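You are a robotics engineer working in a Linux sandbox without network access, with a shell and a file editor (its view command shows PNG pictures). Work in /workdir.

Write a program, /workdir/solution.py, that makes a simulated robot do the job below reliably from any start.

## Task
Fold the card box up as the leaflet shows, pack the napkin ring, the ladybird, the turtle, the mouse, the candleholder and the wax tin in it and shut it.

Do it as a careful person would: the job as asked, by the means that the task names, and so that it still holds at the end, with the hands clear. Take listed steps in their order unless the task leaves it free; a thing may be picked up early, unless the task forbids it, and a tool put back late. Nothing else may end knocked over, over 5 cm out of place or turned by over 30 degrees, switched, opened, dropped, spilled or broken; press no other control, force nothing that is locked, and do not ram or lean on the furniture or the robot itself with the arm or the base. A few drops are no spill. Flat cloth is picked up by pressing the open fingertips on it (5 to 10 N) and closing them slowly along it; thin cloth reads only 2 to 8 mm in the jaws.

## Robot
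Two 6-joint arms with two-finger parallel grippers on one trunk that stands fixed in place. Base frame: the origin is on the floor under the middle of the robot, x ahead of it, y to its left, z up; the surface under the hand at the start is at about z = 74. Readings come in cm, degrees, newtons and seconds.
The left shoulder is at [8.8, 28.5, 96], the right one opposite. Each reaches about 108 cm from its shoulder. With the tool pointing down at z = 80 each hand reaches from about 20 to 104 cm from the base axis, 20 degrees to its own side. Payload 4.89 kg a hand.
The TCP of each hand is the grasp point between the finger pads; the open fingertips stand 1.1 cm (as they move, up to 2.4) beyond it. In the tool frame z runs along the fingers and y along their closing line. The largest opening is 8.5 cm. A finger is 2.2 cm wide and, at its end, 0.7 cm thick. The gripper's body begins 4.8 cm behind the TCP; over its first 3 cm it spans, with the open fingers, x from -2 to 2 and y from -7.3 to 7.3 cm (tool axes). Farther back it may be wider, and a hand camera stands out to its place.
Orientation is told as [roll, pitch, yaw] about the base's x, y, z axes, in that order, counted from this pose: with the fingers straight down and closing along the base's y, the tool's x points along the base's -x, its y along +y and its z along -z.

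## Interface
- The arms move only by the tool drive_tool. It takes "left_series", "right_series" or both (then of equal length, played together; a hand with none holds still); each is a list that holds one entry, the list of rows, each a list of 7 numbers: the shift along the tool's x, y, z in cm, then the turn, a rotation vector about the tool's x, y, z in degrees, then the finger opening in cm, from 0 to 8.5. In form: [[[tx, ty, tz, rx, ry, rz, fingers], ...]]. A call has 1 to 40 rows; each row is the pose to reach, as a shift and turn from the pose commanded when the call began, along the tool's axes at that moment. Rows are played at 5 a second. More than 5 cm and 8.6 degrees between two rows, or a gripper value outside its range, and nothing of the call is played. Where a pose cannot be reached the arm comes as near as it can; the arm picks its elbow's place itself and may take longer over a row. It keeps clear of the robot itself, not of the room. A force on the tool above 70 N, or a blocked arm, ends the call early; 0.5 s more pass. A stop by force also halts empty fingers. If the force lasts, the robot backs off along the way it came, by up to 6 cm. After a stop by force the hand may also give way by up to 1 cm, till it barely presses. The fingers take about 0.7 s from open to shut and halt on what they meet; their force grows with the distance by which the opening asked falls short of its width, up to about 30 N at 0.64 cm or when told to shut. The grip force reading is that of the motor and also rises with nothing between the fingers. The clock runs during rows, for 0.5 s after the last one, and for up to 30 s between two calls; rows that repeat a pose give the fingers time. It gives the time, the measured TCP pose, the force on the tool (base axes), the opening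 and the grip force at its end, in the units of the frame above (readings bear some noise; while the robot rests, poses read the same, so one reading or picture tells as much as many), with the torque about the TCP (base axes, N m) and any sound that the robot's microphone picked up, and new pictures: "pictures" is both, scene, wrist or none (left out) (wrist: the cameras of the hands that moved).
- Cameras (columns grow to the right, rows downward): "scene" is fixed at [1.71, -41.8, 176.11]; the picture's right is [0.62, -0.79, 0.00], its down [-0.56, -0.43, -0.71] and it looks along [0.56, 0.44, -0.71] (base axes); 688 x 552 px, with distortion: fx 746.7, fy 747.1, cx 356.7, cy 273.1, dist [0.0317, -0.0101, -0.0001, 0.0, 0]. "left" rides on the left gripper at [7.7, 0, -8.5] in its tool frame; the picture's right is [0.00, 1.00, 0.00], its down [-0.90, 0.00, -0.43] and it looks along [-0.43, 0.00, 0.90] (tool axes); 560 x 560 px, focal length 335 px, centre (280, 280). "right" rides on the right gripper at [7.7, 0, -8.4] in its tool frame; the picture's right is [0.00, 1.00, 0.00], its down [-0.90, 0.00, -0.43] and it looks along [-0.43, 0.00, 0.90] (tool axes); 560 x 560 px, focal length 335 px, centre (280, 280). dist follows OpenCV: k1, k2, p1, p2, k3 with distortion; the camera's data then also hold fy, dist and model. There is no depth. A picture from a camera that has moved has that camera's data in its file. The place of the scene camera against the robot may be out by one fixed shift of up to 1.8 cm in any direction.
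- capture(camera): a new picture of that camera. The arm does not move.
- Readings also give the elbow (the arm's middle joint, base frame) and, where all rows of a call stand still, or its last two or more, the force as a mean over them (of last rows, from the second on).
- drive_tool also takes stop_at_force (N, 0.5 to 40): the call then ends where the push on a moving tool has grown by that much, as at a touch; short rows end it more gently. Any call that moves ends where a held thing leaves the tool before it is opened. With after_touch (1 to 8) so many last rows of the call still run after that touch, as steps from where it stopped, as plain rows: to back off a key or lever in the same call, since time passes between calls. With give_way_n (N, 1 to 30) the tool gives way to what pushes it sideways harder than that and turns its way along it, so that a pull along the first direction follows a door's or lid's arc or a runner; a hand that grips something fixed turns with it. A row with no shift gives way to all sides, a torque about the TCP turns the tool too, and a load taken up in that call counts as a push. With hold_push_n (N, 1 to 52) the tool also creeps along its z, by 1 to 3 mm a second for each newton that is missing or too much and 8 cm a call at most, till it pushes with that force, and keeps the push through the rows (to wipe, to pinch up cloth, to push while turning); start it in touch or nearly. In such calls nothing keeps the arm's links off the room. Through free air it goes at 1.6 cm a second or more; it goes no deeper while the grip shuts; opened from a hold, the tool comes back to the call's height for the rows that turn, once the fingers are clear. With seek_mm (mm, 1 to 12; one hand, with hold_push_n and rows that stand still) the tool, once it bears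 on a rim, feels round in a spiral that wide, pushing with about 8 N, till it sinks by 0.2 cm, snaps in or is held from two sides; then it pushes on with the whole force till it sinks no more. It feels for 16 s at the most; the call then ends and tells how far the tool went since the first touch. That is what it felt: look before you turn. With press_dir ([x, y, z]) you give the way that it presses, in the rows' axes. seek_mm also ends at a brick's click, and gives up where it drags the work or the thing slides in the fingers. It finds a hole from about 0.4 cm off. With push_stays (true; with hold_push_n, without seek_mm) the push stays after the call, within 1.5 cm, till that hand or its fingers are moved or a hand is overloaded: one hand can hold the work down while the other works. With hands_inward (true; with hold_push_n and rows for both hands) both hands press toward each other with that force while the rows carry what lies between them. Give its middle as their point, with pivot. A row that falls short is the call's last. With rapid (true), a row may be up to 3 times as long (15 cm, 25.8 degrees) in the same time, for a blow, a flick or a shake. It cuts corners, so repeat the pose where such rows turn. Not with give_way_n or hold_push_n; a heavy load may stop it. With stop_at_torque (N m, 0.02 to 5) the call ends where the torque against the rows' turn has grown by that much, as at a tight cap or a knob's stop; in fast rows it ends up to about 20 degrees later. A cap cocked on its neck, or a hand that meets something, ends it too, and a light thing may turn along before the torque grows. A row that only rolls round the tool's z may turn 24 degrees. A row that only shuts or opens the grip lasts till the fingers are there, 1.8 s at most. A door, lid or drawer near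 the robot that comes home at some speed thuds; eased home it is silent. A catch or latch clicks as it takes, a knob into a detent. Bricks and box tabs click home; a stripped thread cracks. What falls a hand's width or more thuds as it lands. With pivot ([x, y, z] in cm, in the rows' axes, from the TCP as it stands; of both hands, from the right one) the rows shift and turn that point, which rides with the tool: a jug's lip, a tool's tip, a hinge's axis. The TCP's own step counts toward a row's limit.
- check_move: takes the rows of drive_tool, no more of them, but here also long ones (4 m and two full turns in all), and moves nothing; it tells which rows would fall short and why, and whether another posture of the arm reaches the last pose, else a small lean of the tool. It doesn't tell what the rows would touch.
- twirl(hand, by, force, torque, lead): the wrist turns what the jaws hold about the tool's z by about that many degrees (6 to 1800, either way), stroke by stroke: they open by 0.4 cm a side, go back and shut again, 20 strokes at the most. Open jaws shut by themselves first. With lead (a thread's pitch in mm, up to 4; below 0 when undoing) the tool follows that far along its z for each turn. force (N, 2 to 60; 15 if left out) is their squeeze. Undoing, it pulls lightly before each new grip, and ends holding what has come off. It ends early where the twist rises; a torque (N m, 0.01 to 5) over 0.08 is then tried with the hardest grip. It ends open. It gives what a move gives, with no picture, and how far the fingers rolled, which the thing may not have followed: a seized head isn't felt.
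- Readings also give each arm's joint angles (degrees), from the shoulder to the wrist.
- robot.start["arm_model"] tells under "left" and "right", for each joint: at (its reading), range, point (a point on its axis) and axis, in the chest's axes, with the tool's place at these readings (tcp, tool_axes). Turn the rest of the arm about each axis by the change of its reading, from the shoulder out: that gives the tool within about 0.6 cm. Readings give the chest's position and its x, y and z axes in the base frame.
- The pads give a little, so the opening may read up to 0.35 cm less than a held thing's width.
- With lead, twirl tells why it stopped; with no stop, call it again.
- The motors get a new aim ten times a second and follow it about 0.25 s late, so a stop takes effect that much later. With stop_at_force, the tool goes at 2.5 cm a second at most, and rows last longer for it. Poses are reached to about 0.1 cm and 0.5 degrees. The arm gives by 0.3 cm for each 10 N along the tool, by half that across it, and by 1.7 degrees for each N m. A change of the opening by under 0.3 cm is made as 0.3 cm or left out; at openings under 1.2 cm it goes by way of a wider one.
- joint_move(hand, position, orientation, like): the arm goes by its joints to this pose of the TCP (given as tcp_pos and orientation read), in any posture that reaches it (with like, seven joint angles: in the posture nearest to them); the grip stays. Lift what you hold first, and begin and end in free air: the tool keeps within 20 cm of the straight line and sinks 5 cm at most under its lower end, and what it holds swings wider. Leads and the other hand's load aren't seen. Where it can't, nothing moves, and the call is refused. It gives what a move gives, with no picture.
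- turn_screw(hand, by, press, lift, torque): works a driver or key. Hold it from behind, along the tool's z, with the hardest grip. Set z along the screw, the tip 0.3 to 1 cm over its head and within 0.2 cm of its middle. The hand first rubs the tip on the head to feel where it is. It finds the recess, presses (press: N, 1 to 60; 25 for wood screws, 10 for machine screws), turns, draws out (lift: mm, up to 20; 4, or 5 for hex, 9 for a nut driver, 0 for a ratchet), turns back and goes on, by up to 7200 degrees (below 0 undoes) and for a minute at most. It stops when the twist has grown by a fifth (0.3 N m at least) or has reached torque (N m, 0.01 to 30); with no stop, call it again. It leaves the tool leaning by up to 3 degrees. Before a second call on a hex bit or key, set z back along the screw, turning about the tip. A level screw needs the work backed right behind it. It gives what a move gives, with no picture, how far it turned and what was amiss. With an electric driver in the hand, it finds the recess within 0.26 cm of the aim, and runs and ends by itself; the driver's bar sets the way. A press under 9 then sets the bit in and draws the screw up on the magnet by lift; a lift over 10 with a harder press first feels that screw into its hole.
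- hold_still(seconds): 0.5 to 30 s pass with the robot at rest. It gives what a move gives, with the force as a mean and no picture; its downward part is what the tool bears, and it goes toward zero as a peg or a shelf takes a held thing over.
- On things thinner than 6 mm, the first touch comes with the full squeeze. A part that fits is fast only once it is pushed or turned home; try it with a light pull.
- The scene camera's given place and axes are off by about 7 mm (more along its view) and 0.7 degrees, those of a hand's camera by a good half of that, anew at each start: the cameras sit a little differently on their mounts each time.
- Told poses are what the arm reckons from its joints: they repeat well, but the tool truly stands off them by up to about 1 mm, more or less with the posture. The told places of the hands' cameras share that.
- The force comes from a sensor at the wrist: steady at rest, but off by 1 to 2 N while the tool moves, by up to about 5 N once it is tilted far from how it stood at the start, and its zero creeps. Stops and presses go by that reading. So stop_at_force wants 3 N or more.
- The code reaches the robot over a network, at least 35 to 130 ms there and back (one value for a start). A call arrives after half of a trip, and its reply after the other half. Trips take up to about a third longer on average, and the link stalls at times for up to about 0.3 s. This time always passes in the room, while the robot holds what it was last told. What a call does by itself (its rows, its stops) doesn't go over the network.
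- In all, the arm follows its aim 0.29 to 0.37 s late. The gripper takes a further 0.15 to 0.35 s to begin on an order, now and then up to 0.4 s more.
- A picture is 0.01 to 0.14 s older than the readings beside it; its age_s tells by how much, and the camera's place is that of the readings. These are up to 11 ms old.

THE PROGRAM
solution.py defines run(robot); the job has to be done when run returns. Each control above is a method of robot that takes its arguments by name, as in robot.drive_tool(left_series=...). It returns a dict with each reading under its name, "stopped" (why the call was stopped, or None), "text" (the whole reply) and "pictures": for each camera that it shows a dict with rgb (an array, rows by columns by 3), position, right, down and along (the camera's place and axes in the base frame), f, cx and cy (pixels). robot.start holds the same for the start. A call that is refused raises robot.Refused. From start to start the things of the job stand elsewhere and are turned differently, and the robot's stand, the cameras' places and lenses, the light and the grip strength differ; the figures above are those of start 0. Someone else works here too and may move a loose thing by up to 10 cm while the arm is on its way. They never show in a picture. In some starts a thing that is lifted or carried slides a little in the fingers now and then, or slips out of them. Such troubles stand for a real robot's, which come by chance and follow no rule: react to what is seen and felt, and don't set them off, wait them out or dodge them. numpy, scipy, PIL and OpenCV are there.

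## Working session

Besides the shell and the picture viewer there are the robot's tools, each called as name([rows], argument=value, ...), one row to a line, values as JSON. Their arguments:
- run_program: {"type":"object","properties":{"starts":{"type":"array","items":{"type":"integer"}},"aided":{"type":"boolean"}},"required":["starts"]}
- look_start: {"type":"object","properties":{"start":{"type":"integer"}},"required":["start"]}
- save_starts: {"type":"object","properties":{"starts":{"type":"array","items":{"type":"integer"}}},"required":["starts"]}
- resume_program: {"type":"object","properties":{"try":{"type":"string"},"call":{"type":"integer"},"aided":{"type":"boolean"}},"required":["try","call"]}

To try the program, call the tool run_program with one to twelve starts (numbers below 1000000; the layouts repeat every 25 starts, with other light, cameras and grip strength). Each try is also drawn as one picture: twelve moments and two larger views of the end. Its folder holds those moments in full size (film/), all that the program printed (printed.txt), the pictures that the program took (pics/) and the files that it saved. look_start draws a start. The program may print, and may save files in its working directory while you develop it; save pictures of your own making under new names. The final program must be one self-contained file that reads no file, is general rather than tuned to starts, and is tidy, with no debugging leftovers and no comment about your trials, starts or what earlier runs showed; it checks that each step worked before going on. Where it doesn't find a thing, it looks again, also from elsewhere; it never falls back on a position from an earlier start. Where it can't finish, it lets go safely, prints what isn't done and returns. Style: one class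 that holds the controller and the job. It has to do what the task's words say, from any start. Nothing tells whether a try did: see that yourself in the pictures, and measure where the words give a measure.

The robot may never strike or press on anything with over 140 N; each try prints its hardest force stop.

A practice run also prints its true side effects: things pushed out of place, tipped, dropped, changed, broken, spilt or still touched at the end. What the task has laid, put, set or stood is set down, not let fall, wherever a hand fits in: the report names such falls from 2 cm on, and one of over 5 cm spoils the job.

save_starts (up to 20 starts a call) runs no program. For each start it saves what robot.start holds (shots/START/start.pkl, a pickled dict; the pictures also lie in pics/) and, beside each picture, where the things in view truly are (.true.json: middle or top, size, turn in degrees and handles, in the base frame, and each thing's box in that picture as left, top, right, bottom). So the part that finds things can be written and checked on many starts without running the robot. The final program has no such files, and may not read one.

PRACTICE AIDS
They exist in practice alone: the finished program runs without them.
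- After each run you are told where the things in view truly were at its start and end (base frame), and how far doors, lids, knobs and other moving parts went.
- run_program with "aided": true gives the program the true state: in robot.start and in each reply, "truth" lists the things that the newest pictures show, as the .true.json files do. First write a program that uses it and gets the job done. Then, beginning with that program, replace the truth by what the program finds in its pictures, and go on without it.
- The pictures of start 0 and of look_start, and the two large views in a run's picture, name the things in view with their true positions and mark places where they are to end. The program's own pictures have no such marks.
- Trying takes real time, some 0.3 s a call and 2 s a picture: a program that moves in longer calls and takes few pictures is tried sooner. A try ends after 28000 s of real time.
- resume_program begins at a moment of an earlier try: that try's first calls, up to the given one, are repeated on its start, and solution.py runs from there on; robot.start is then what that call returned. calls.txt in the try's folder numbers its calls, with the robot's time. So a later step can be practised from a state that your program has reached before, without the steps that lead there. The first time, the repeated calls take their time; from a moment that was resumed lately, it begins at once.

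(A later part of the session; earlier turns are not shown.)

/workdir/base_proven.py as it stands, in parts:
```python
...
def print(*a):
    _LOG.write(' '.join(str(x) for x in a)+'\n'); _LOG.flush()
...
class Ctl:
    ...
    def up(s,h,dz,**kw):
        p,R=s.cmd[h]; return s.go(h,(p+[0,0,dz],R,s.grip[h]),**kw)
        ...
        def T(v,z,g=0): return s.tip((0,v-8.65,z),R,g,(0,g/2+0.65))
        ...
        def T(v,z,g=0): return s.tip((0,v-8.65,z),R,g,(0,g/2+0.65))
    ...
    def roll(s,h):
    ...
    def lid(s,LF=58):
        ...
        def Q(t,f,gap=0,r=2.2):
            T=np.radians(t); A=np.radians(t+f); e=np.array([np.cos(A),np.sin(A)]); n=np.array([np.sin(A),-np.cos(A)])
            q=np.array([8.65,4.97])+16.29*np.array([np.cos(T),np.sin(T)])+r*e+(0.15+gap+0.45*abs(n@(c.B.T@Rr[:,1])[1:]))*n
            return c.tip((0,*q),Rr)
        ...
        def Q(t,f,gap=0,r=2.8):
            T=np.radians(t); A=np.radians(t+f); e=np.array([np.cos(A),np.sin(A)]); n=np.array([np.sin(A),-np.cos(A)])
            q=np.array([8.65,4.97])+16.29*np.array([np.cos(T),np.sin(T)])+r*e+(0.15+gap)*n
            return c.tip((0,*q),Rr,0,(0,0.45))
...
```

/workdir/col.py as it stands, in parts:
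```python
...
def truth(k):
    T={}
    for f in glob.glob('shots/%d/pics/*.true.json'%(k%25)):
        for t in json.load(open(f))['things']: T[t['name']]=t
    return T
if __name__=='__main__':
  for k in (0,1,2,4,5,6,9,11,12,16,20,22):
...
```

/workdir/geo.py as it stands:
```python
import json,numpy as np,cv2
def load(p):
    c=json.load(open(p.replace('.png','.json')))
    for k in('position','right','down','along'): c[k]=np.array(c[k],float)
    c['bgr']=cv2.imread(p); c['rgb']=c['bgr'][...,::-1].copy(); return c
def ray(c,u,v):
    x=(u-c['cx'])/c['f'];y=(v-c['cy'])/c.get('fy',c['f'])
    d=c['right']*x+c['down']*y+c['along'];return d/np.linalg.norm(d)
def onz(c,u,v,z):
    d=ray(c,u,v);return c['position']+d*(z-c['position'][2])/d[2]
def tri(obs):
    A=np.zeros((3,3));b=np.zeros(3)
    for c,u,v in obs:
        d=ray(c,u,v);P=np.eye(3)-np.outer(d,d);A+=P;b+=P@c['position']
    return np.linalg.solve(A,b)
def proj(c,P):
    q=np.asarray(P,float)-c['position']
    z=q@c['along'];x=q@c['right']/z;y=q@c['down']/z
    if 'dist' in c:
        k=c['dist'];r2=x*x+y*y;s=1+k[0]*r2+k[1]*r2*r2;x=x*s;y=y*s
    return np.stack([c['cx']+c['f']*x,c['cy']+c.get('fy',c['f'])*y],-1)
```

```bash
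cd /workdir && python3 -c "
import numpy as np,pickle; np.set_printoptions(suppress=True,linewidth=250)
for k in range(0,25,3):
    s=pickle.load(open('shots/%d/start.pkl'%k,'rb'))
    if k==0: print(list(s), list(s['pictures']), list(s['pictures']['left'])); print(s['arm_model']['right'])
    for h in ('left','right'):
        c=s['pictures'][h]; R=np.diag([-1,1,-1.]); print(k,h,np.round(R.T@(np.array(c['position'])-s[h+'_tcp_pos']),2),np.round(R.T@c['along'],3),np.round(R.T@c['right'],3),c['f'],c['cx'],c['cy'],s[h+'_tcp_pos'],s[h+'_orientation'], s['arm_model'][h]['point'][0], s['chest position'])
"; cat shots/0/pics/000_scene.true.json | head -c 1500
```

```text
['stopped', 'text', 'time', 'left_tcp_pos', 'left_orientation', 'left_force', 'left_torque', 'left_width', 'left_grip_force', 'left_joint angles', 'left_elbow', 'right_tcp_pos', 'right_orientation', 'right_force', 'right_torque', 'right_width', 'right_grip_force', 'right_joint angles', 'right_elbow', 'chest position', 'chest axes', 'pictures', 'arm_model'] ['scene', 'right', 'left'] ['position', 'right', 'down', 'along', 'f', 'cx', 'cy', 'age_s', 'rgb']
{'at': [1.32, 10.66, 0.0, 94.5, 105.16, 90.04, 1.33], 'range': [[-170.0, 170.0], [-95.0, 112.0], [0.0, 0.0], [2.0, 164.0], [-66.0, 273.0], [-170.0, 170.0], [-175.0, 175.0]], 'point': [[6.0, -42.0, 0.0], [5.68, -28.2, 0.0], [5.68, -28.2, 0.0], [13.85, -41.12, 41.77], [51.67, -40.25, 31.51], [51.38, -27.55, 31.51], [61.38, -27.33, 21.51]], 'axis': [[0.0, 0.0, 1.0], [-0.023, 0.9997, 0.0], [0.0, 0.0, 0.0], [-0.023, 0.9997, 0.0], [0.023, -0.9997, 0.0], [-0.9997, -0.023, 0.0], [0.0, -0.0008, -1.0]], 'slides': [False, False, False, False, False, False, False], 'tcp': [61.38, -27.34, 7.31], 'tool_axes': [[-1.0, 0.0003, 0.0], [0.0003, 1.0, -0.0008], [0.0, -0.0008, -1.0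]]}
0 left [ 7.74 -0.08 -8.36] [-0.43   0.     0.903] [0.001 1.    0.001] 335.0 280.0 280.0 [63.22, 40.23, 100.56] [0.0, 0.0, 0.0] [6.0, 42.0, 0.0] [-0.0, -0.0, 96.01]
0 right [ 7.68 -0.05 -8.54] [-0.43  -0.001  0.903] [0.001 1.    0.002] 335.0 280.0 280.0 [61.36, -27.36, 103.31] [0.0, 0.0, 0.0] [6.0, -42.0, 0.0] [-0.0, -0.0, 96.01]
3 left [ 7.71  0.09 -8.35] [-0.431 -0.001  0.902] [0.002 1.    0.002] 335.0 280.0 280.0 [56.89, 19.1, 98.06] [-0.1, -0.1, 0.1] [6.0, 42.0, 0.0] [-0.02, -0.0, 95.98]
3 right [ 7.74  0.04 -8.52] [-0.43   0.     0.903] [-0.001  1.    -0.001] 335.0 280.0 280.0 [50.73, -23.82, 107.64] [0.0, 0.0, 0.0] [6.0, -42.0, 0.0] [-0.02, -0.0, 95.98]
6 left [ 7.56 -0.04 -8.32] [-0.431 -0.     0.902] [-0.001  1.    -0.   ] 335.0 280.0 280.0 [54.98, 10.83, 104.26] [0.0, 0.0, 0.0] [6.0, 42.0, 0.0] [-0.0, -0.0, 96.0]
6 right [ 7.64  0.05 -8.53] [-0.43   0.     0.903] [-0.001  1.    -0.   ] 335.0 280.0 280.0 [63.85, -41.84, 99.27] [0.0, 0.0, 0.0] [6.0, -42.0, 0.0] [-0.0, -0.0, 96.0]
9 left [ 7.67 -0.06 -8.36] [-0.43  -0.     0.903] [-0.001  1.    -0.   ] 335.0 280.0 280.0 [67.29, 34.0, 100.78] [0.0, 0.0, 0.0] [6.0, 42.0, 0.0] [0.01, 0.01, 96.0]
9 right [ 7.63 -0.02 -8.53] [-0.43  -0.001  0.903] [-0.001  1.     0.   ] 335.0 280.0 280.0 [68.74, -30.82, 104.9] [0.0, 0.0, -0.1] [6.0, -42.0, 0.0] [0.01, 0.01, 96.0]
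12 left [ 7.72 -0.03 -8.38] [-0.43   0.001  0.903] [ 0.001  1.    -0.   ] 335.0 280.0 280.0 [52.69, 19.18, 101.16] [0.1, 0.0, 0.0] [6.0, 42.0, 0.0] [-0.0, -0.0, 96.0]
12 right [ 7.67  0.   -8.5 ] [-0.43  -0.003  0.903] [0.002 1.    0.004] 335.0 280.0 280.0 [59.16, -36.6, 107.86] [-0.2, -0.1, 0.0] [6.0, -42.0, 0.0] [-0.0, -0.0, 96.0]
15 left [ 7.76  0.   -8.36] [-0.429 -0.001  0.903] [-0.002  1.    -0.   ] 335.0 280.0 280.0 [67.35, 36.94, 101.33] [0.0, 0.1, 0.0] [6.0, 42.0, 0.0] [-0.01, 0.02, 96.0]
15 right [ 7.74 -0.05 -8.55] [-0.43  -0.001  0.903] [-0.003  1.     0.   ] 335.0 280.0 280.0 [66.52, -20.92, 100.54] [0.0, 0.0, -0.1] [6.0, -42.0, 0.0] [-0.01, 0.02, 96.0]
18 left [ 7.69  0.08 -8.37] [-0.432 -0.001  0.902] [0.    1.    0.001] 335.0 280.0 280.0 [54.34, 13.59, 106.32] [0.0, 0.0, 0.0] [6.0, 42.0, 0.0] [0.01, -0.0, 95.99]
18 right [ 7.74  0.01 -8.53] [-0.433 -0.002  0.901] [0.    1.    0.002] 335.0 280.0 280.0 [58.24, -32.46, 100.87] [0.0, -0.1, 0.0] [6.0, -42.0, 0.0] [0.01, -0.0, 95.99]
21 left [ 7.63 -0.06 -8.38] [-0.428 -0.     0.904] [-0.001  1.     0.   ] 335.0 280.0 280.0 [51.36, 22.44, 106.75] [0.0, 0.0, -0.1] [6.0, 42.0, 0.0] [-0.03, 0.0, 96.01]
21 right [ 7.62  0.01 -8.53] [-0.427  0.     0.904] [-0.001  1.    -0.001] 335.0 280.0 280.0 [66.13, -22.39, 104.28] [0.1, 0.1, -0.1] [6.0, -42.0, 0.0] [-0.03, 0.0, 96.01]
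24 left [ 7.65 -0.09 -8.39] [-0.43  -0.     0.903] [-0.001  1.    -0.   ] 335.0 280.0 280.0 [68.85, 22.02, 100.05] [0.0, 0.0, 0.0] [6.0, 42.0, 0.0] [-0.0, -0.01, 95.98]
24 right [ 7.63  0.   -8.53] [-0.429 -0.001  0.903] [-0.002  1.     0.   ] 335.0 280.0 280.0 [68.63, -32.05, 101.74] [0.0, 0.1, -0.1] [6.0, -42.0, 0.0] [-0.0, -0.01, 95.98]
{"time_s": 0.0, "things": [{"name": "card box", "centre": [83.7, 30.4, 74.1], "size": [18.3, 17.3, 0.3], "yaw": 18.0, "tilt": 0, "foot_top_z": [74.0, 74.3], "box": [273, 213, 389, 294]}, {"name": "napkin ring", "centre": [65.7, 8.3, 75.0], "size": [4.0, 4.2, 2.0], "yaw": 157.0, "tilt": 0, "foot_top_z": [74.0, 76.0], "box": [352, 347, 376, 373]}, {"name": "card box inside", "top": [83.7, 30.6, 74.3], "size": [15.6, 13.6], "yaw": 18.0}, {"name": "ladybird", "centre": [99.0, -4.1, 74.9], "size": [5.3, 3.0, 1.9], "yaw": 5.0, "tilt": 0, "foot_top_z": [74.0, 75.9], "box": [515, 274, 534, 295]}, {"name": "turtle", "centre": [71.8, -3.1, 74.9], "size": [5.7, 3.3, 1.9], "yaw": 63.0, "tilt": 0, "foot_top_z": [74.0, 75.9], "box": [427, 358, 454, 388]}, {"name": "mouse", "centre": [88.8, -19.3, 75.0], "size": [5.8, 3.1, 2.1], "yaw": -171.0, "tilt": 0, "foot_top_z": [74.0, 76.1], "box": [573, 356, 581, 364]}, {"name": "candleholder", "centre": [63.7, -16.0, 75.0], "size": [3.6, 4.2, 2.0], "yaw": -150.0, "tilt": 0, "foot_top_z": [74.0, 76.0], "box": [465, 430, 493, 459]}, {"name": "wax tin", "centre": [64.2, -3.3, 74.9], "size": [4.4, 4.4, 1.9], "yaw": 175.0, "tilt": 0, "foot_top_z": [74.0, 75.9], "box": [400, 387, 428, 415]}, {"name": "card box left back ear", "centre": [69.3, 37.3, 74.1], "handles": [[69.6, 39.5, 74.1]], "moves": "turns", "axis": [0.95, 0.31, 0.0], "pivot": [70.1, 34.7, 74.1], "now": 0.0, "shut_open": [90.0, 0.0], "box": [241, 266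, 275, 288]}, {"name": "card box left lid
```

```bash
mkdir -p /workdir/src && cd /workdir && cat > src/a_head.py <<'E'
"""Folds a flat mailer box, packs six small things in it and shuts the lid.

Lengths are cm, angles degrees, forces newtons. The box frame has its origin on the table under the
middle of the box floor, v toward the lid, u across it and z up.
"""
import cv2
import numpy as np
from scipy import ndimage
from scipy.optimize import least_squares
from scipy.spatial.transform import Rotation

HANDS = ("left", "right")
UP = np.array([0.0, 0.0, 1.0])
TOOL_DOWN = np.diag([-1.0, 1.0, -1.0])
CARD = 0.3

# Panel name: parent, a point of the hinge, the way from the hinge to the free edge, flat outline.
PANELS = {
    "floor": (None, None, None, [(-9.15, -8.65), (9.15, -8.65), (9.15, 8.65), (-9.15, 8.65)]),
    "front": ("floor", (0, -8.65), (0, -1), [(-9.2, -8.65), (-9.2, -13.47), (9.2, -13.47), (9.2, -8.65)]),
    "rim": ("front", (0, -13.47), (0, -1), [(-8.85, -13.47), (-8.85, -14.16), (8.85, -14.16), (8.85, -13.47)]),
    "inner": ("rim", (0, -14.16), (0, -1), [(-8.85, -14.16), (-8.5, -18.9), (-6.6, -18.9), (-6.6, -19.2),
                                            (-3.2, -19.2), (-3.2, -18.9), (3.2, -18.9), (3.2, -19.2),
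                                            (6.6, -19.2), (6.6, -18.9), (8.5, -18.9), (8.85, -14.16)]),
    "back": ("floor", (0, 8.65), (0, 1), [(-9.2, 8.65), (9.2, 8.65), (9.2, 13.47), (-9.2, 13.47)]),
    "lid": ("back", (0, 13.47), (0, 1), [(-8.7, 13.47), (8.7, 13.47), (8.7, 29.76), (-8.7, 29.76)]),
    "flap": ("lid", (0, 29.76), (0, 1), [(-8.2, 29.76), (8.2, 29.76), (7.1, 33.8), (-7.1, 33.8)]),
}
for _name, _s in (("near", -1), ("far", 1)):
    PANELS[_name + " side"] = ("floor", (9.15 * _s, 0), (_s, 0), [
        (u * _s, v) for u, v in ((9.15, -8.32), (13.95, -8.32), (13.95, 8.32), (9.15, 8.32))])
    PANELS[_name + " front ear"] = (_name + " side", (0, -8.32), (0, -1), [
        (u * _s, v) for u, v in ((9.5, -8.32), (9.5, -14.3), (12.8, -14.3), (13.8, -12.3), (13.8, -8.32))])
    PANELS[_name + " back ear"] = (_name + " side", (0, 8.32), (0, 1), [
        (u * _s, v) for u, v in ((9.5, 8.32), (9.5, 13.7), (12.8, 13.7), (13.8, 11.7), (13.8, 8.32))])
    PANELS[_name + " wing"] = ("lid", (8.7 * _s, 0), (_s, 0), [
        (u * _s, v) for u, v in ((8.7, 14.0), (9.4, 14.1), (10.2, 14.6), (11.1, 15.5), (11.9, 16.8),
                                 (12.75, 18.3), (12.75, 27.5), (8.7, 29.1))])


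def turn(axis, degrees):
    axis = np.asarray(axis, float)
    return Rotation.from_rotvec(axis / np.linalg.norm(axis) * degrees, degrees=True).as_matrix()


def unit(degrees):
    return np.array([np.cos(np.radians(degrees)), np.sin(np.radians(degrees))])


def bearing(vector):
    return float(np.degrees(np.arctan2(vector[1], vector[0])))


def wrap(degrees, period=360):
    return (degrees + period / 2) % period - period / 2
E
cat > vis.py <<'E'
exec(open('/workdir/src/a_head.py').read())
import geo
class V:
    def __init__(s):
        s.table=74.0; s.mount={h:np.zeros(6) for h in HANDS}; s.fold={n:0.0 for n in PANELS}; s.pose=None
    def view(s,hand,pic):
        rgb=cv2.GaussianBlur(pic['rgb'].astype(np.float32),(0,0),0.7)+2
        soft=np.log(cv2.GaussianBlur(rgb,(0,0),1.2))
        hue=np.dstack([soft[...,0]-soft[...,1],soft[...,2]-soft[...,1]])
        rows=330
        top=hue[:rows].reshape(-1,2)[soft[:rows,:,1].ravel()>np.log(35)]
        top=top[(top[:,0]<-0.08)&(top[:,0]>-0.5)&(abs(top[:,1]+0.22)<0.25)]
        mid=np.median(top,0)
        for r in (0.1,0.05): mid=top[np.linalg.norm(top-mid,axis=1)<r].mean(0)
        hue=hue-mid
        lit=np.exp(soft[...,1])>28
        valid=np.zeros(lit.shape,bool); valid[:rows]=True
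        table=(np.linalg.norm(hue,axis=2)<0.13)&lit&valid
        card=(np.linalg.norm(hue-[0.47,-0.12],axis=2)<0.14)&lit&valid
        k=np.exp(mid[0]+0.22)
        return dict(hand=hand,rgb=rgb,hue=hue,table=table,card=card,valid=valid,warm=(rgb[...,0]-k*rgb[...,1]),
                    place=np.array(pic['position'],float),axes=np.array([pic['right'],pic['down'],pic['along']],float).T,f=pic['f'],centre=np.array([pic['cx'],pic['cy']]))
    def camera(s,view,mount=None):
        m=s.mount[view['hand']] if mount is None else mount
        return view['place']+view['axes']@m[:3],view['axes']@Rotation.from_rotvec(m[3:],degrees=True).as_matrix()
    def project(s,view,points,mount=None):
        p,A=s.camera(view,mount); q=(points-p)@A
        return view['centre']-0.5+view['f']*q[...,:2]/np.maximum(q[...,2:],1)
    def frames(s,pose,fold,table=None):
        out={}
        for n,(parent,hinge,way,_) in PANELS.items():
            if parent is None: out[n]=turn(UP,pose[2]),np.array([pose[0],pose[1],(s.table if table is None else table)+CARD/2])
            else:
                R,t=out[parent]; Q=turn([way[1],-way[0],0],fold[n]); c=np.array([*hinge,0.])
                out[n]=R@Q,t+R@(c-Q@c)
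        return out
    def silhouette(s,view,frames):
        mask=np.zeros(view['valid'].shape,np.uint8)
        for n,(R,t) in frames.items():
            for z in (-CARD/2,CARD/2):
                P=np.array([(*p,z) for p in PANELS[n][3]])@R.T+t
                cv2.fillPoly(mask,[np.round(s.project(view,P)*16).astype(np.int32)],1,shift=4)
        return mask
    def edges(s,view,frames,span):
        mask=s.silhouette(view,frames).astype(np.float32); found=[]; tried=0
        def at(im,q): return cv2.remap(im,*q.astype(np.float32).reshape(len(q),-1,2).transpose(2,0,1),cv2.INTER_LINEAR)
        steps=np.arange(-span-3,span+3.1,0.5)
        for n,(R,t) in frames.items():
            poly=np.array([(*p,0.) for p in PANELS[n][3]]); loc=[];tan=[]
            for a,b in zip(poly,np.roll(poly,-1,0)):
                L=np.linalg.norm(b-a)
                if L>1:
                    for f in np.linspace(0.45,L-0.45,int(L/0.7)): loc.append(a+(b-a)*f/L); tan.append((b-a)/L)
            loc=np.array(loc); P=loc@R.T+t; q=s.project(view,P)
            d=s.project(view,P+0.1*np.array(tan)@R.T)-q
            nr=d[:,::-1]*[1,-1]/np.linalg.norm(d,axis=1,keepdims=True)
            nr*=np.where(at(mask,q+4*nr)>at(mask,q-4*nr),-1,1)
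            loc[:,2]=CARD/2*np.sign(((s.project(view,P+R[:,2]*0.1)-q)*nr).sum(1))
            q=s.project(view,loc@R.T+t)
            line=lambda ts:q[:,None]+nr[:,None]*np.array(ts,float)[:,None]
            ok=(at(mask,line([2.5,5,8])).max(1)<0.5)&(at(mask,line([-2,-5])).min(1)>0.5)&(at(view['valid'].astype(np.float32),line([-6,6])).min(1)>0.99)
            w=at(view['warm'],line(steps)); T=at(view['table'].astype(np.float32),line(steps)); C=at(view['card'].astype(np.float32),line(steps))
            cross=(w[:,6:-7]>0)&(w[:,7:-6]<=0)&(C[:,:-13]>0.5)&(T[:,13:]>0.5)
            cost=np.where(cross,abs(steps[6:-7]),1e3); k=cost.argmin(1)+6; i=np.arange(len(k))
            hit=ok&(cost.min(1)<1e3)
            off=steps[k]+0.5*w[i,k]/np.maximum(w[i,k]-w[i,k+1],1e-6)
            clash=ok&~hit&((T[:,steps<-2].mean(1)>0.5)|(C[:,steps>2].mean(1)>0.5))
            found.append((n,loc[hit],(q+nr*off[:,None])[hit],nr[hit],int(clash.sum())))
        return found
    def fit(s,views,pose,loose=None,calibrate=False,spans=(10,5,3)):
        loose=loose or {}; names=list(loose)
        prior=np.r_[pose,[s.fold[n] for n in names]]; spread=np.r_[1e3,1e3,1e3,[loose[n] for n in names]]
        if calibrate:
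            prior=np.r_[prior,np.zeros(12),s.table]; spread=np.r_[spread,([0.3]*3+[0.3]*3)*2,calibrate]
        x=prior.copy()
        def unpack(x):
            fold={**s.fold,**dict(zip(names,x[3:]))}
            mount=dict(zip(HANDS,x[-13:-1].reshape(2,6))) if calibrate else s.mount
            return fold,mount,s.frames(x[:3],fold,x[-1] if calibrate else None)
        def misses(x):
            _,mount,fr=unpack(x)
            return [[((s.project(v,loc@fr[n][0].T+fr[n][1],mount[v['hand']])-q)*nr).sum(1) for n,loc,q,nr,_ in f] for v,f in zip(views,found)]
        for span in spans:
            fold,s.mount,fr=unpack(x)
            found=[s.edges(v,fr,span) for v in views]
            x=least_squares(lambda x:np.concatenate([*sum(misses(x),[]),3*(x-prior)/spread]),x,loss='soft_l1',f_scale=1.0).x
        fold,s.mount,_=unpack(x)
        if calibrate: s.table=x[-1]
        s.dbg=(found,misses(x))
        r=np.concatenate(sum(misses(x),[])); good=(abs(r)<1.5).sum(); bad=len(r)-good+sum(f[4] for ff in found for f in ff)
        return x[:3],fold,good,bad,r.std()
    def grid(s,z,step=0.5):
        X,Y=np.meshgrid(np.arange(40,125,step),np.arange(-70,85,step),indexing='ij')
        return np.dstack([X,Y,np.full(X.shape,z)])
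    def overhead(s,view,image,points):
        q=s.project(view,points).astype(np.float32)
        return cv2.remap(image.astype(np.float32),q[...,0],q[...,1],cv2.INTER_LINEAR)
    def search(s,views):
        G=s.grid(s.table+CARD); step=0.5
        card=np.max([s.overhead(v,v['card'],G) for v in views],0); table=np.max([s.overhead(v,v['table'],G) for v in views],0)
        ev=np.pad(card-table,72); best=(-1e9,)
        for yaw in range(-180,180,3):
            t=np.zeros((145,145),np.uint8)
            for n,(R,o) in s.frames((0,0,yaw),s.fold).items():
                P=np.array([(*p,0.) for p in PANELS[n][3]])@R.T+o
                cv2.fillPoly(t,[np.round(P[:,1::-1]/step+72).astype(np.int32)],1)
            t=2.0*t-cv2.dilate(t,np.ones((7,7)))
            m=cv2.matchTemplate(ev,t.astype(np.float32),cv2.TM_CCORR); i=np.unravel_index(m.argmax(),m.shape)
            if m[i]>best[0]: best=(m[i],np.r_[G[i][:2],yaw])
        return best
def draw(s,v,pose,fold,k=None,sc=2):
    im=cv2.resize(np.clip(v['rgb'],0,255).astype(np.uint8)[...,::-1],None,fx=sc,fy=sc,interpolation=cv2.INTER_CUBIC)
    for n,(R,t) in s.frames(pose,fold).items():
        P=np.array([(*p,0.15) for p in PANELS[n][3]])@R.T+t
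        cv2.polylines(im,[np.round(((s.project(v,P)+0.5)*sc-0.5)*16).astype(np.int32)],True,(255,0,0),1,cv2.LINE_AA,4)
    if k is not None:
        for n,loc,q,nr,_ in s.dbg[0][k]:
            for p in q: cv2.circle(im,tuple(np.round(((p+0.5)*sc-0.5)*16).astype(int)),24,(0,0,255),-1,cv2.LINE_AA,4)
    return im
if __name__=='__main__':
    import glob,time,col,pickle; np.set_printoptions(suppress=True,linewidth=250,precision=2)
    res=[]
    for k in (0,1,2,4,5,6,9,11,12,16,20,22):
        s=V(); t0=time.time()
        fs=[f for f in sorted(glob.glob('runs/038_start%d/pics/*.png'%k)) if 'scene' not in f]
        vs=[s.view('left' if 'left' in f else 'right',geo.load(f)) for f in fs]
        sc,p=s.search(vs[:4]); b=col.truth(k)['card box']; tr=np.r_[b['centre'][:2],b['yaw']]; t1=time.time()
        p1,_,g,bd,r=s.fit(vs,p,calibrate=0.02,spans=(14,8,4,3))
        print(k,'%.0f'%sc,p-tr,p1-tr,g,bd,'%.2f'%r,s.mount['left'],s.mount['right'],'%.2f'%s.table,'%.1f %.1f'%(t1-t0,time.time()-t1))
        for f,m in zip(*s.dbg):
            for (n,loc,q,nr,_),mm in zip(f,m):
                res+=[(n,*l[:2],e) for l,e in zip(loc,mm)]
        if k==0: cv2.imwrite('v/a.png',np.hstack([draw(s,vs[i],p1,s.fold,i)[:700] for i in (6,9)]))
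    pickle.dump(res,open('res.pkl','wb'))
E
python3 vis.py
```

```text
0 5783 [-0.2  0.1  0. ] [-0.08 -0.    0.18] 723 19 0.48 [-0.26  0.01  0.81  0.06  0.27  0.22] [-0.13 -0.47 -0.47  0.04 -0.11 -0.16] 74.00 0.7 1.4
1 5473 [0.8 0.3 1. ] [0.19 0.02 0.1 ] 850 36 0.56 [-0.13 -0.26  0.38  0.48 -0.15  0.82] [ 0.05 -0.01  0.46  0.26 -0.26  0.13] 74.10 0.7 1.4
2 5993 [0.  0.2 0. ] [ 0.02  0.12 -0.48] 840 13 0.51 [-0.26  0.13 -0.23 -0.    0.32 -0.18] [-0.04 -0.37  0.03  0.15  0.03  0.11] 74.00 0.5 1.5
4 6069 [0.2 0.3 0. ] [0.06 0.1  0.21] 871 22 0.61 [-0.5  -0.1   0.09  0.55  0.08 -0.31] [ 0.12 -0.05 -0.1   0.2  -0.01 -0.1 ] 74.03 0.5 1.3
5 5893 [-0.5  0.5  0. ] [-0.14  0.09  0.06] 867 19 0.53 [ 0.06  0.25  0.4   0.06 -0.13 -0.03] [ 0.09  0.46  1.23 -0.05  0.09  0.06] 74.01 0.5 1.5
6 5723 [0.  0.2 0. ] [ 0.16  0.04 -0.49] 803 29 0.57 [-0.15  0.33  0.46  0.13 -0.1   0.02] [-0.04  0.01 -0.3   0.19 -0.   -0.47] 74.05 0.6 1.3
9 5425 [-0.4 -0.5 -1. ] [-0.06  0.06 -0.4 ] 709 25 0.55 [ 0.15  0.01 -0.56 -0.39  0.24 -0.15] [-0.24  0.02 -0.03  0.27  0.04  0.  ] 74.00 0.6 1.4
11 5827 [ 0.2 -0.1  0. ] [-0.13 -0.03 -0.23] 779 33 0.57 [-0.07 -0.13  0.54  0.23  0.3  -0.48] [ 0.   -0.05  0.53  0.11  0.08  0.43] 74.07 0.5 1.4
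12 5634 [-0.4 -0.1 -2. ] [-0.12  0.07  0.23] 546 33 0.63 [ 0.03 -0.45 -0.1   0.36 -0.09 -0.22] [-0.05  0.42 -0.18  0.12  0.07 -0.2 ] 74.00 0.5 1.5
16 5449 [ 0.2 -0.6 -1. ] [-0.07 -0.06 -0.4 ] 770 33 0.54 [ 0.18  0.17 -0.47  0.5   0.44  0.02] [-0.19 -0.21 -0.8   0.   -0.13 -0.25] 74.00 0.5 1.7
20 5987 [-0.5  0.4 -1. ] [-0.16  0.01  0.14] 720 48 0.70 [-0.39  0.28  0.33  0.19 -0.25 -0.42] [ 0.08  0.02 -0.15  0.03  0.09 -0.13] 74.09 0.5 1.4
22 5554 [-0.1  0.2  2. ] [-0.04  0.04  0.07] 844 25 0.51 [ 0.03  0.23 -0.06  0.24 -0.13 -0.16] [-0.33 -0.18  0.05  0.34  0.01 -0.42] 74.01 0.5 1.4
```

View /workdir/v/a.png

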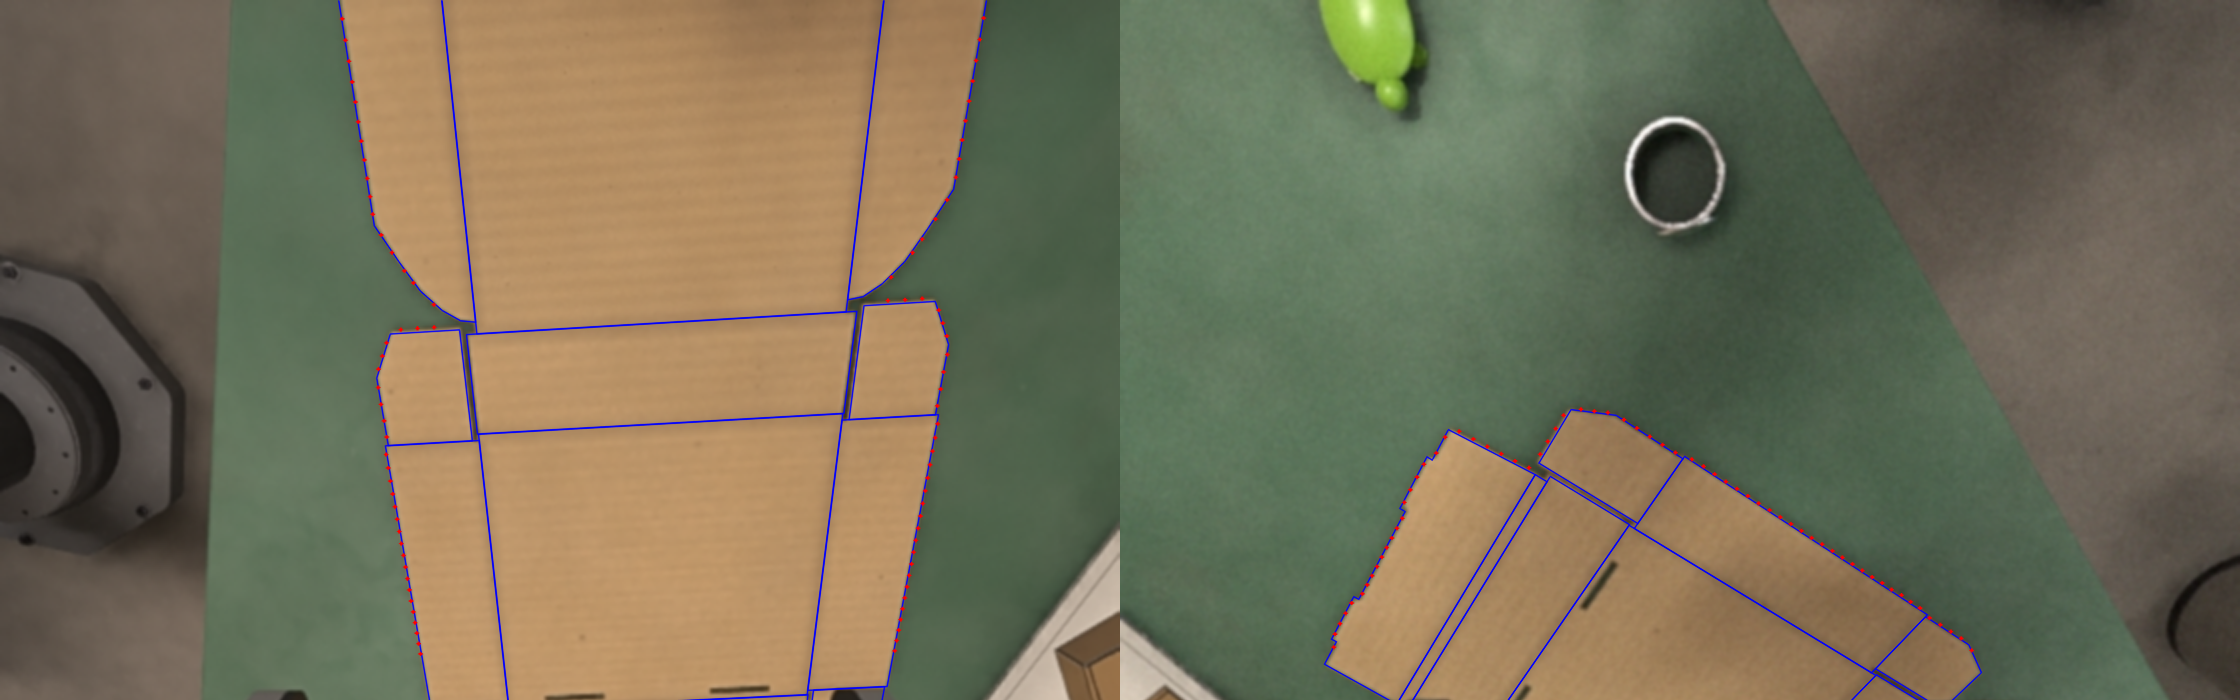

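```bash
cd /workdir && python3 -c "
import pickle,numpy as np,collections
r=pickle.load(open('res.pkl','rb')); d=collections.defaultdict(list)
for n,u,v,e in r: d[(n.replace('near ','').replace('far ',''),round(abs(u),1),round(v,1))].append(e)
o=collections.defaultdict(str)
for k in sorted(d):
    if len(d[k])>8: o[k[0]]+=' (%.1f,%.1f)%+.1f'%(k[1],k[2],np.median(d[k]))
for k in o: print(k,o[k])
"
```

```text
back ear  (10.8,13.7)-1.4 (11.6,13.7)-1.4 (12.4,13.7)-1.3 (13.0,13.3)-0.4 (13.3,12.7)-0.3 (13.6,12.1)-0.3 (13.8,8.8)+0.1 (13.8,9.6)+0.0 (13.8,10.4)-0.0 (13.8,11.2)+0.0
flap  (0.3,33.8)+0.5 (0.4,33.8)+0.5 (1.0,33.8)+0.4 (1.1,33.8)+0.5 (1.7,33.8)+0.4 (1.8,33.8)+0.4 (2.4,33.8)+0.5 (2.5,33.8)+0.4 (3.1,33.8)+0.3 (3.2,33.8)+0.4 (3.8,33.8)+0.4 (3.9,33.8)+0.5 (4.5,33.8)+0.4 (4.6,33.8)+0.4 (5.2,33.8)+0.5 (5.9,33.8)+0.5 (6.0,33.8)+0.4 (6.6,33.8)+0.5 (7.2,33.4)+0.1 (7.4,32.6)-0.0 (7.6,31.8)-0.2 (7.9,31.0)-0.3 (8.1,30.2)-0.4
front ear  (10.0,-14.3)-1.1 (10.8,-14.3)-1.0 (11.6,-14.3)-1.1 (12.4,-14.3)-1.0 (13.0,-13.9)-0.2 (13.3,-13.3)-0.2 (13.6,-12.7)-0.2 (13.8,-11.9)+0.1 (13.8,-11.1)+0.1 (13.8,-10.3)+0.1 (13.8,-9.5)+0.2 (13.8,-8.8)+0.0
inner  (0.0,-18.9)+0.2 (0.7,-18.9)+0.2 (1.4,-18.9)+0.2 (2.1,-18.9)+0.2 (2.8,-18.9)+0.2 (3.6,-19.2)+0.3 (4.5,-19.2)+0.2 (5.3,-19.2)+0.2 (6.1,-19.2)+0.2 (7.0,-18.9)+0.1 (8.0,-18.9)+0.3 (8.5,-18.5)-0.8 (8.6,-17.7)-0.8 (8.6,-16.9)-0.8 (8.7,-16.1)-0.8 (8.8,-15.4)-0.7 (8.8,-14.6)-0.6
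lid  (8.2,29.8)-0.9 (8.7,29.3)-1.1
side  (14.0,-7.9)-0.2 (14.0,-7.2)-0.2 (14.0,-6.4)-0.2 (14.0,-5.7)-0.3 (14.0,-5.0)-0.3 (14.0,-4.3)-0.3 (14.0,-3.6)-0.3 (14.0,-2.9)-0.3 (14.0,-2.1)-0.3 (14.0,-1.4)-0.3 (14.0,-0.7)-0.3 (14.0,0.0)-0.3 (14.0,0.7)-0.3 (14.0,1.4)-0.3 (14.0,2.1)-0.3 (14.0,2.9)-0.2 (14.0,3.6)-0.3 (14.0,4.3)-0.3 (14.0,5.0)-0.3 (14.0,5.7)-0.3 (14.0,6.4)-0.3 (14.0,7.2)-0.3 (14.0,7.9)-0.2
wing  (9.1,28.9)-0.2 (9.8,28.7)-0.2 (10.4,28.4)-0.2 (10.5,14.9)-0.4 (11.0,28.2)-0.3 (11.3,15.9)-0.2 (11.7,16.4)-0.3 (11.7,27.9)-0.2 (12.1,17.2)-0.2 (12.3,27.7)-0.2 (12.5,17.9)+0.1 (12.8,18.8)+0.1 (12.8,19.4)+0.1 (12.8,20.1)+0.1 (12.8,20.8)+0.1 (12.8,21.5)+0.1 (12.8,22.2)+0.0 (12.8,22.9)+0.0 (12.8,23.6)+0.0 (12.8,24.3)+0.1 (12.8,25.0)+0.1 (12.8,25.7)+0.0 (12.8,26.4)+0.0 (12.8,27.0)+0.0
```

```bash
cd /workdir && python3 - <<'E'
s=open('src/a_head.py').read()
s=s.replace('13.7)','13.85)').replace('(13.8, 11.7)','(13.8, 11.8)').replace('-14.3)','-14.42)').replace('(13.8, -12.3)','(13.8, -12.4)').replace('8.85','8.95').replace('(-8.5, -18.9)','(-8.6, -18.9)').replace('(8.5, -18.9)','(8.6, -18.9)').replace('33.8','33.75').replace('(-8.2, 29.76), (8.2, 29.76)','(-8.28, 29.76), (8.28, 29.76)').replace('13.95','13.98').replace('(8.7, 29.1)','(8.7, 29.13)')
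open('src/a_head.py','w').write(s)
E
python3 vis.py | cut -c1-70
cat > crops.py <<'E'
from vis import *
import glob,col,mont
N=['napkin ring','ladybird','turtle','mouse','candleholder','wax tin']
rows=[]
for k in (0,1,2,4,5,6,9,11,12,16,20,22):
    T=col.truth(k); row=[]
    for f in ('001_right','010_right'):
        fs=glob.glob('runs/038_start%d/pics/*_right.png'%k); f=sorted(fs)[1 if f[2]=='1' and f[1]=='0' else -1]
        c=geo.load(f)
        for n in N:
            p=T[n]['centre']; X,Y=np.meshgrid(np.arange(-5,5,1/15),np.arange(-5,5,1/15),indexing='ij')
            q=geo.proj(c,np.dstack([X+p[0],Y+p[1],X*0+75])).astype(np.float32)
            row.append(cv2.remap(c['bgr'],q[...,0],q[...,1],cv2.INTER_CUBIC))
    rows.append(np.hstack(row))
cv2.imwrite('v/a.png',np.vstack(rows[:10]))
E
python3 crops.py
```

```text
0 5786 [-0.2  0.1  0. ] [-0.07 -0.03  0.17] 737 2 0.26 [-0.2  -0.01  0
1 5468 [0.8 0.3 1. ] [0.19 0.03 0.14] 875 4 0.32 [-0.09 -0.33  0.37  0
2 5962 [0.  0.2 0. ] [ 0.03  0.11 -0.42] 850 1 0.25 [-0.2   0.09 -0.29
4 6122 [0.2 0.3 0. ] [0.07 0.09 0.23] 891 1 0.38 [-0.49 -0.2   0.05  0
5 5904 [-0.5  0.5  0. ] [-0.14  0.08  0.1 ] 882 2 0.27 [ 0.13  0.18  0
6 5774 [0.  0.2 0. ] [ 0.15  0.04 -0.47] 829 3 0.34 [-0.08  0.29  0.42
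9 5433 [-0.4 -0.5 -1. ] [-0.04  0.04 -0.41] 727 1 0.29 [ 0.22 -0.02 -0
11 5837 [ 0.2 -0.1  0. ] [-0.13 -0.03 -0.13] 804 3 0.36 [-0.05 -0.23  
12 5635 [-0.4 -0.1 -2. ] [-0.11  0.07  0.35] 575 2 0.33 [ 0.03 -0.44 -
16 5427 [ 0.2 -0.6 -1. ] [-0.06 -0.08 -0.43] 795 3 0.30 [ 0.24  0.09 -
20 5999 [-0.5  0.4 -1. ] [-0.15  0.01  0.16] 762 3 0.50 [-0.33  0.3   
22 5579 [0.4 0.2 2. ] [-0.03  0.05  0.13] 866 2 0.28 [ 0.04  0.15 -0.1Traceback (most recent call last):
  File "/workdir/crops.py", line 11, in <module>
    p=T[n]['centre']; X,Y=np.meshgrid(np.arange(-5,5,1/15),np.arange(-5,5,1/15),indexing='ij')
      ~^^^
KeyError: 'candleholder'
```

View /workdir/v/a.png

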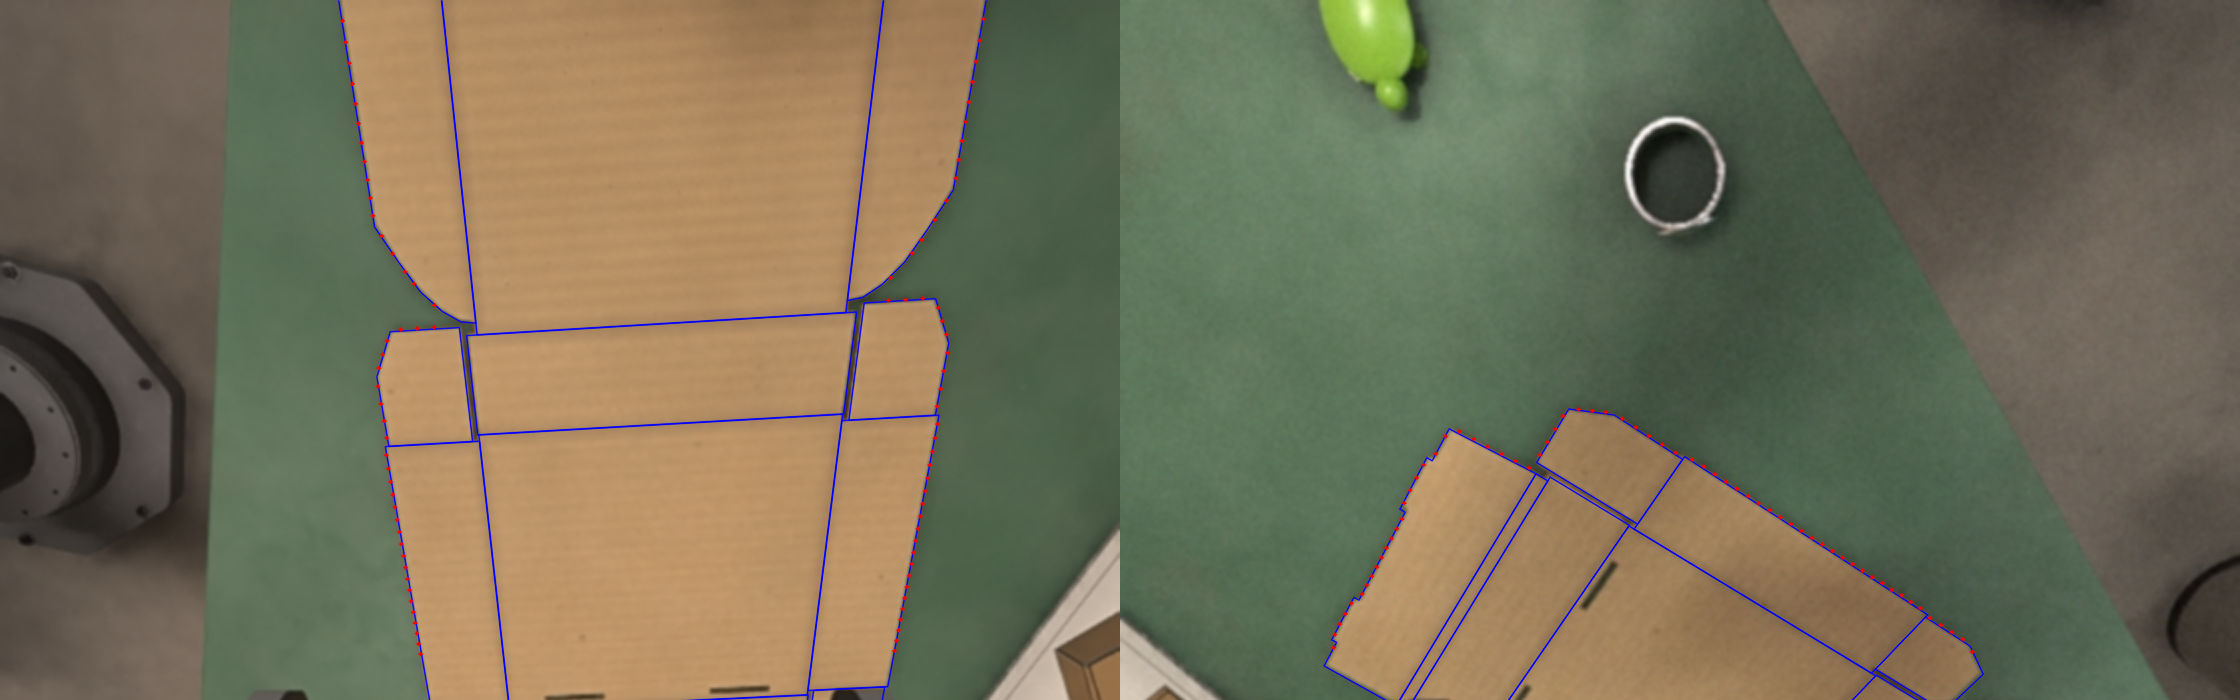

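```bash
cd /workdir && sed -i "s/p=T\[n\]\['centre'\]/p=T.get(n,T['card box'])['centre']/" crops.py && python3 crops.py && cp v/a.png v/b.png && sed -e "s/np.zeros(6) for h/np.zeros(8) for h/; s/m\[3:\],degrees/m[3:6],degrees/; s/return view\['centre'\]-0.5+view\['f'\]\*q\[...,:2\]\/np.maximum(q\[...,2:\],1)/m=s.mount[view['hand']] if mount is None else mount; q=q[...,:2]\/np.maximum(q[...,2:],1); return view['centre']-0.5+view['f']*q*(1+m[6]\/100+m[7]\/100*(q*q).sum(-1,keepdims=True))/; s/np.zeros(12)/np.zeros(16)/; s/(\[0.3\]\*3+\[0.3\]\*3)\*2/([0.3]*6+[1,1])*2/; s/x\[-13:-1\].reshape(2,6)/x[-17:-1].reshape(2,8)/" vis.py > vis2.py && python3 vis2.py | cut -d']' -f2-
```

```text
 [-0.07 -0.03  0.16] 737 2 0.25 [-0.17 -0.02  0.81  0.01  0.12  0.24 -0.04 -0.28] [-0.08 -0.52 -0.35  0.03 -0.21 -0.12 -0.28 -0.18] 74.00 0.7 2.3
 [0.19 0.03 0.13] 874 4 0.32 [-0.07 -0.34  0.28  0.43 -0.19  0.79  0.28 -0.01] [ 0.    0.03  0.27  0.33 -0.19  0.09  0.28  0.61] 74.03 0.7 2.8
 [ 0.03  0.11 -0.42] 850 1 0.24 [-0.19  0.09 -0.2  -0.06  0.23 -0.24 -0.21 -0.08] [ 0.01 -0.42  0.03  0.11 -0.07  0.12 -0.13 -0.01] 74.00 0.6 2.3
 [0.07 0.09 0.23] 891 1 0.37 [-0.48 -0.19  0.02  0.42  0.04 -0.32  0.07  0.05] [ 0.09 -0.07 -0.25  0.18 -0.   -0.1   0.18  0.16] 74.01 0.7 2.2
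 [-0.14  0.08  0.12] 882 2 0.26 [ 0.14  0.16  0.4  -0.05 -0.23 -0.07 -0.08 -0.23] [ 0.1   0.43  0.99 -0.09  0.06  0.05  0.56  0.06] 74.00 0.6 2.4
 [ 0.16  0.04 -0.46] 830 2 0.32 [-0.06  0.29  0.3   0.1  -0.18 -0.03  0.37 -0.05] [-0.04  0.02 -0.14  0.17 -0.05 -0.49 -0.8   0.34] 74.01 0.6 2.1
 [-0.03  0.03 -0.42] 730 1 0.27 [ 0.22 -0.02 -0.69 -0.46  0.15 -0.16  0.25 -0.19] [-0.2  -0.02  0.05  0.25 -0.08  0.07 -0.18 -0.13] 74.00 0.6 2.4
 [-0.13 -0.03 -0.16] 805 2 0.35 [-0.03 -0.26  0.32  0.13  0.26 -0.53  0.5  -0.01] [-0.01 -0.02  0.29  0.13  0.09  0.37  0.49  0.17] 74.03 0.6 2.3
 [-0.12  0.06  0.35] 578 2 0.31 [-0.01 -0.45  0.03  0.37 -0.04 -0.36 -0.33 -0.26] [-0.04  0.35 -0.13  0.01  0.02 -0.22 -0.23 -0.24] 74.00 0.6 2.7
 [-0.06 -0.09 -0.43] 796 3 0.30 [ 0.26  0.06 -0.43  0.34  0.3   0.04 -0.16 -0.28] [-0.09 -0.29 -0.58 -0.06 -0.29 -0.23 -0.45 -0.29] 74.00 0.7 3.1
 [-0.16  0.02  0.16] 765 3 0.49 [-0.34  0.28  0.56  0.22 -0.29 -0.5  -0.55 -0.05] [ 0.08 -0.05 -0.11 -0.04  0.08 -0.16  0.03 -0.64] 74.03 0.7 2.5
 [-0.03  0.05  0.12] 866 2 0.28 [ 0.04  0.13 -0.08  0.13 -0.13 -0.19 -0.01 -0.16] [-0.31 -0.28 -0.    0.2  -0.04 -0.46  0.12 -0.09] 74.00 0.7 2.5
```

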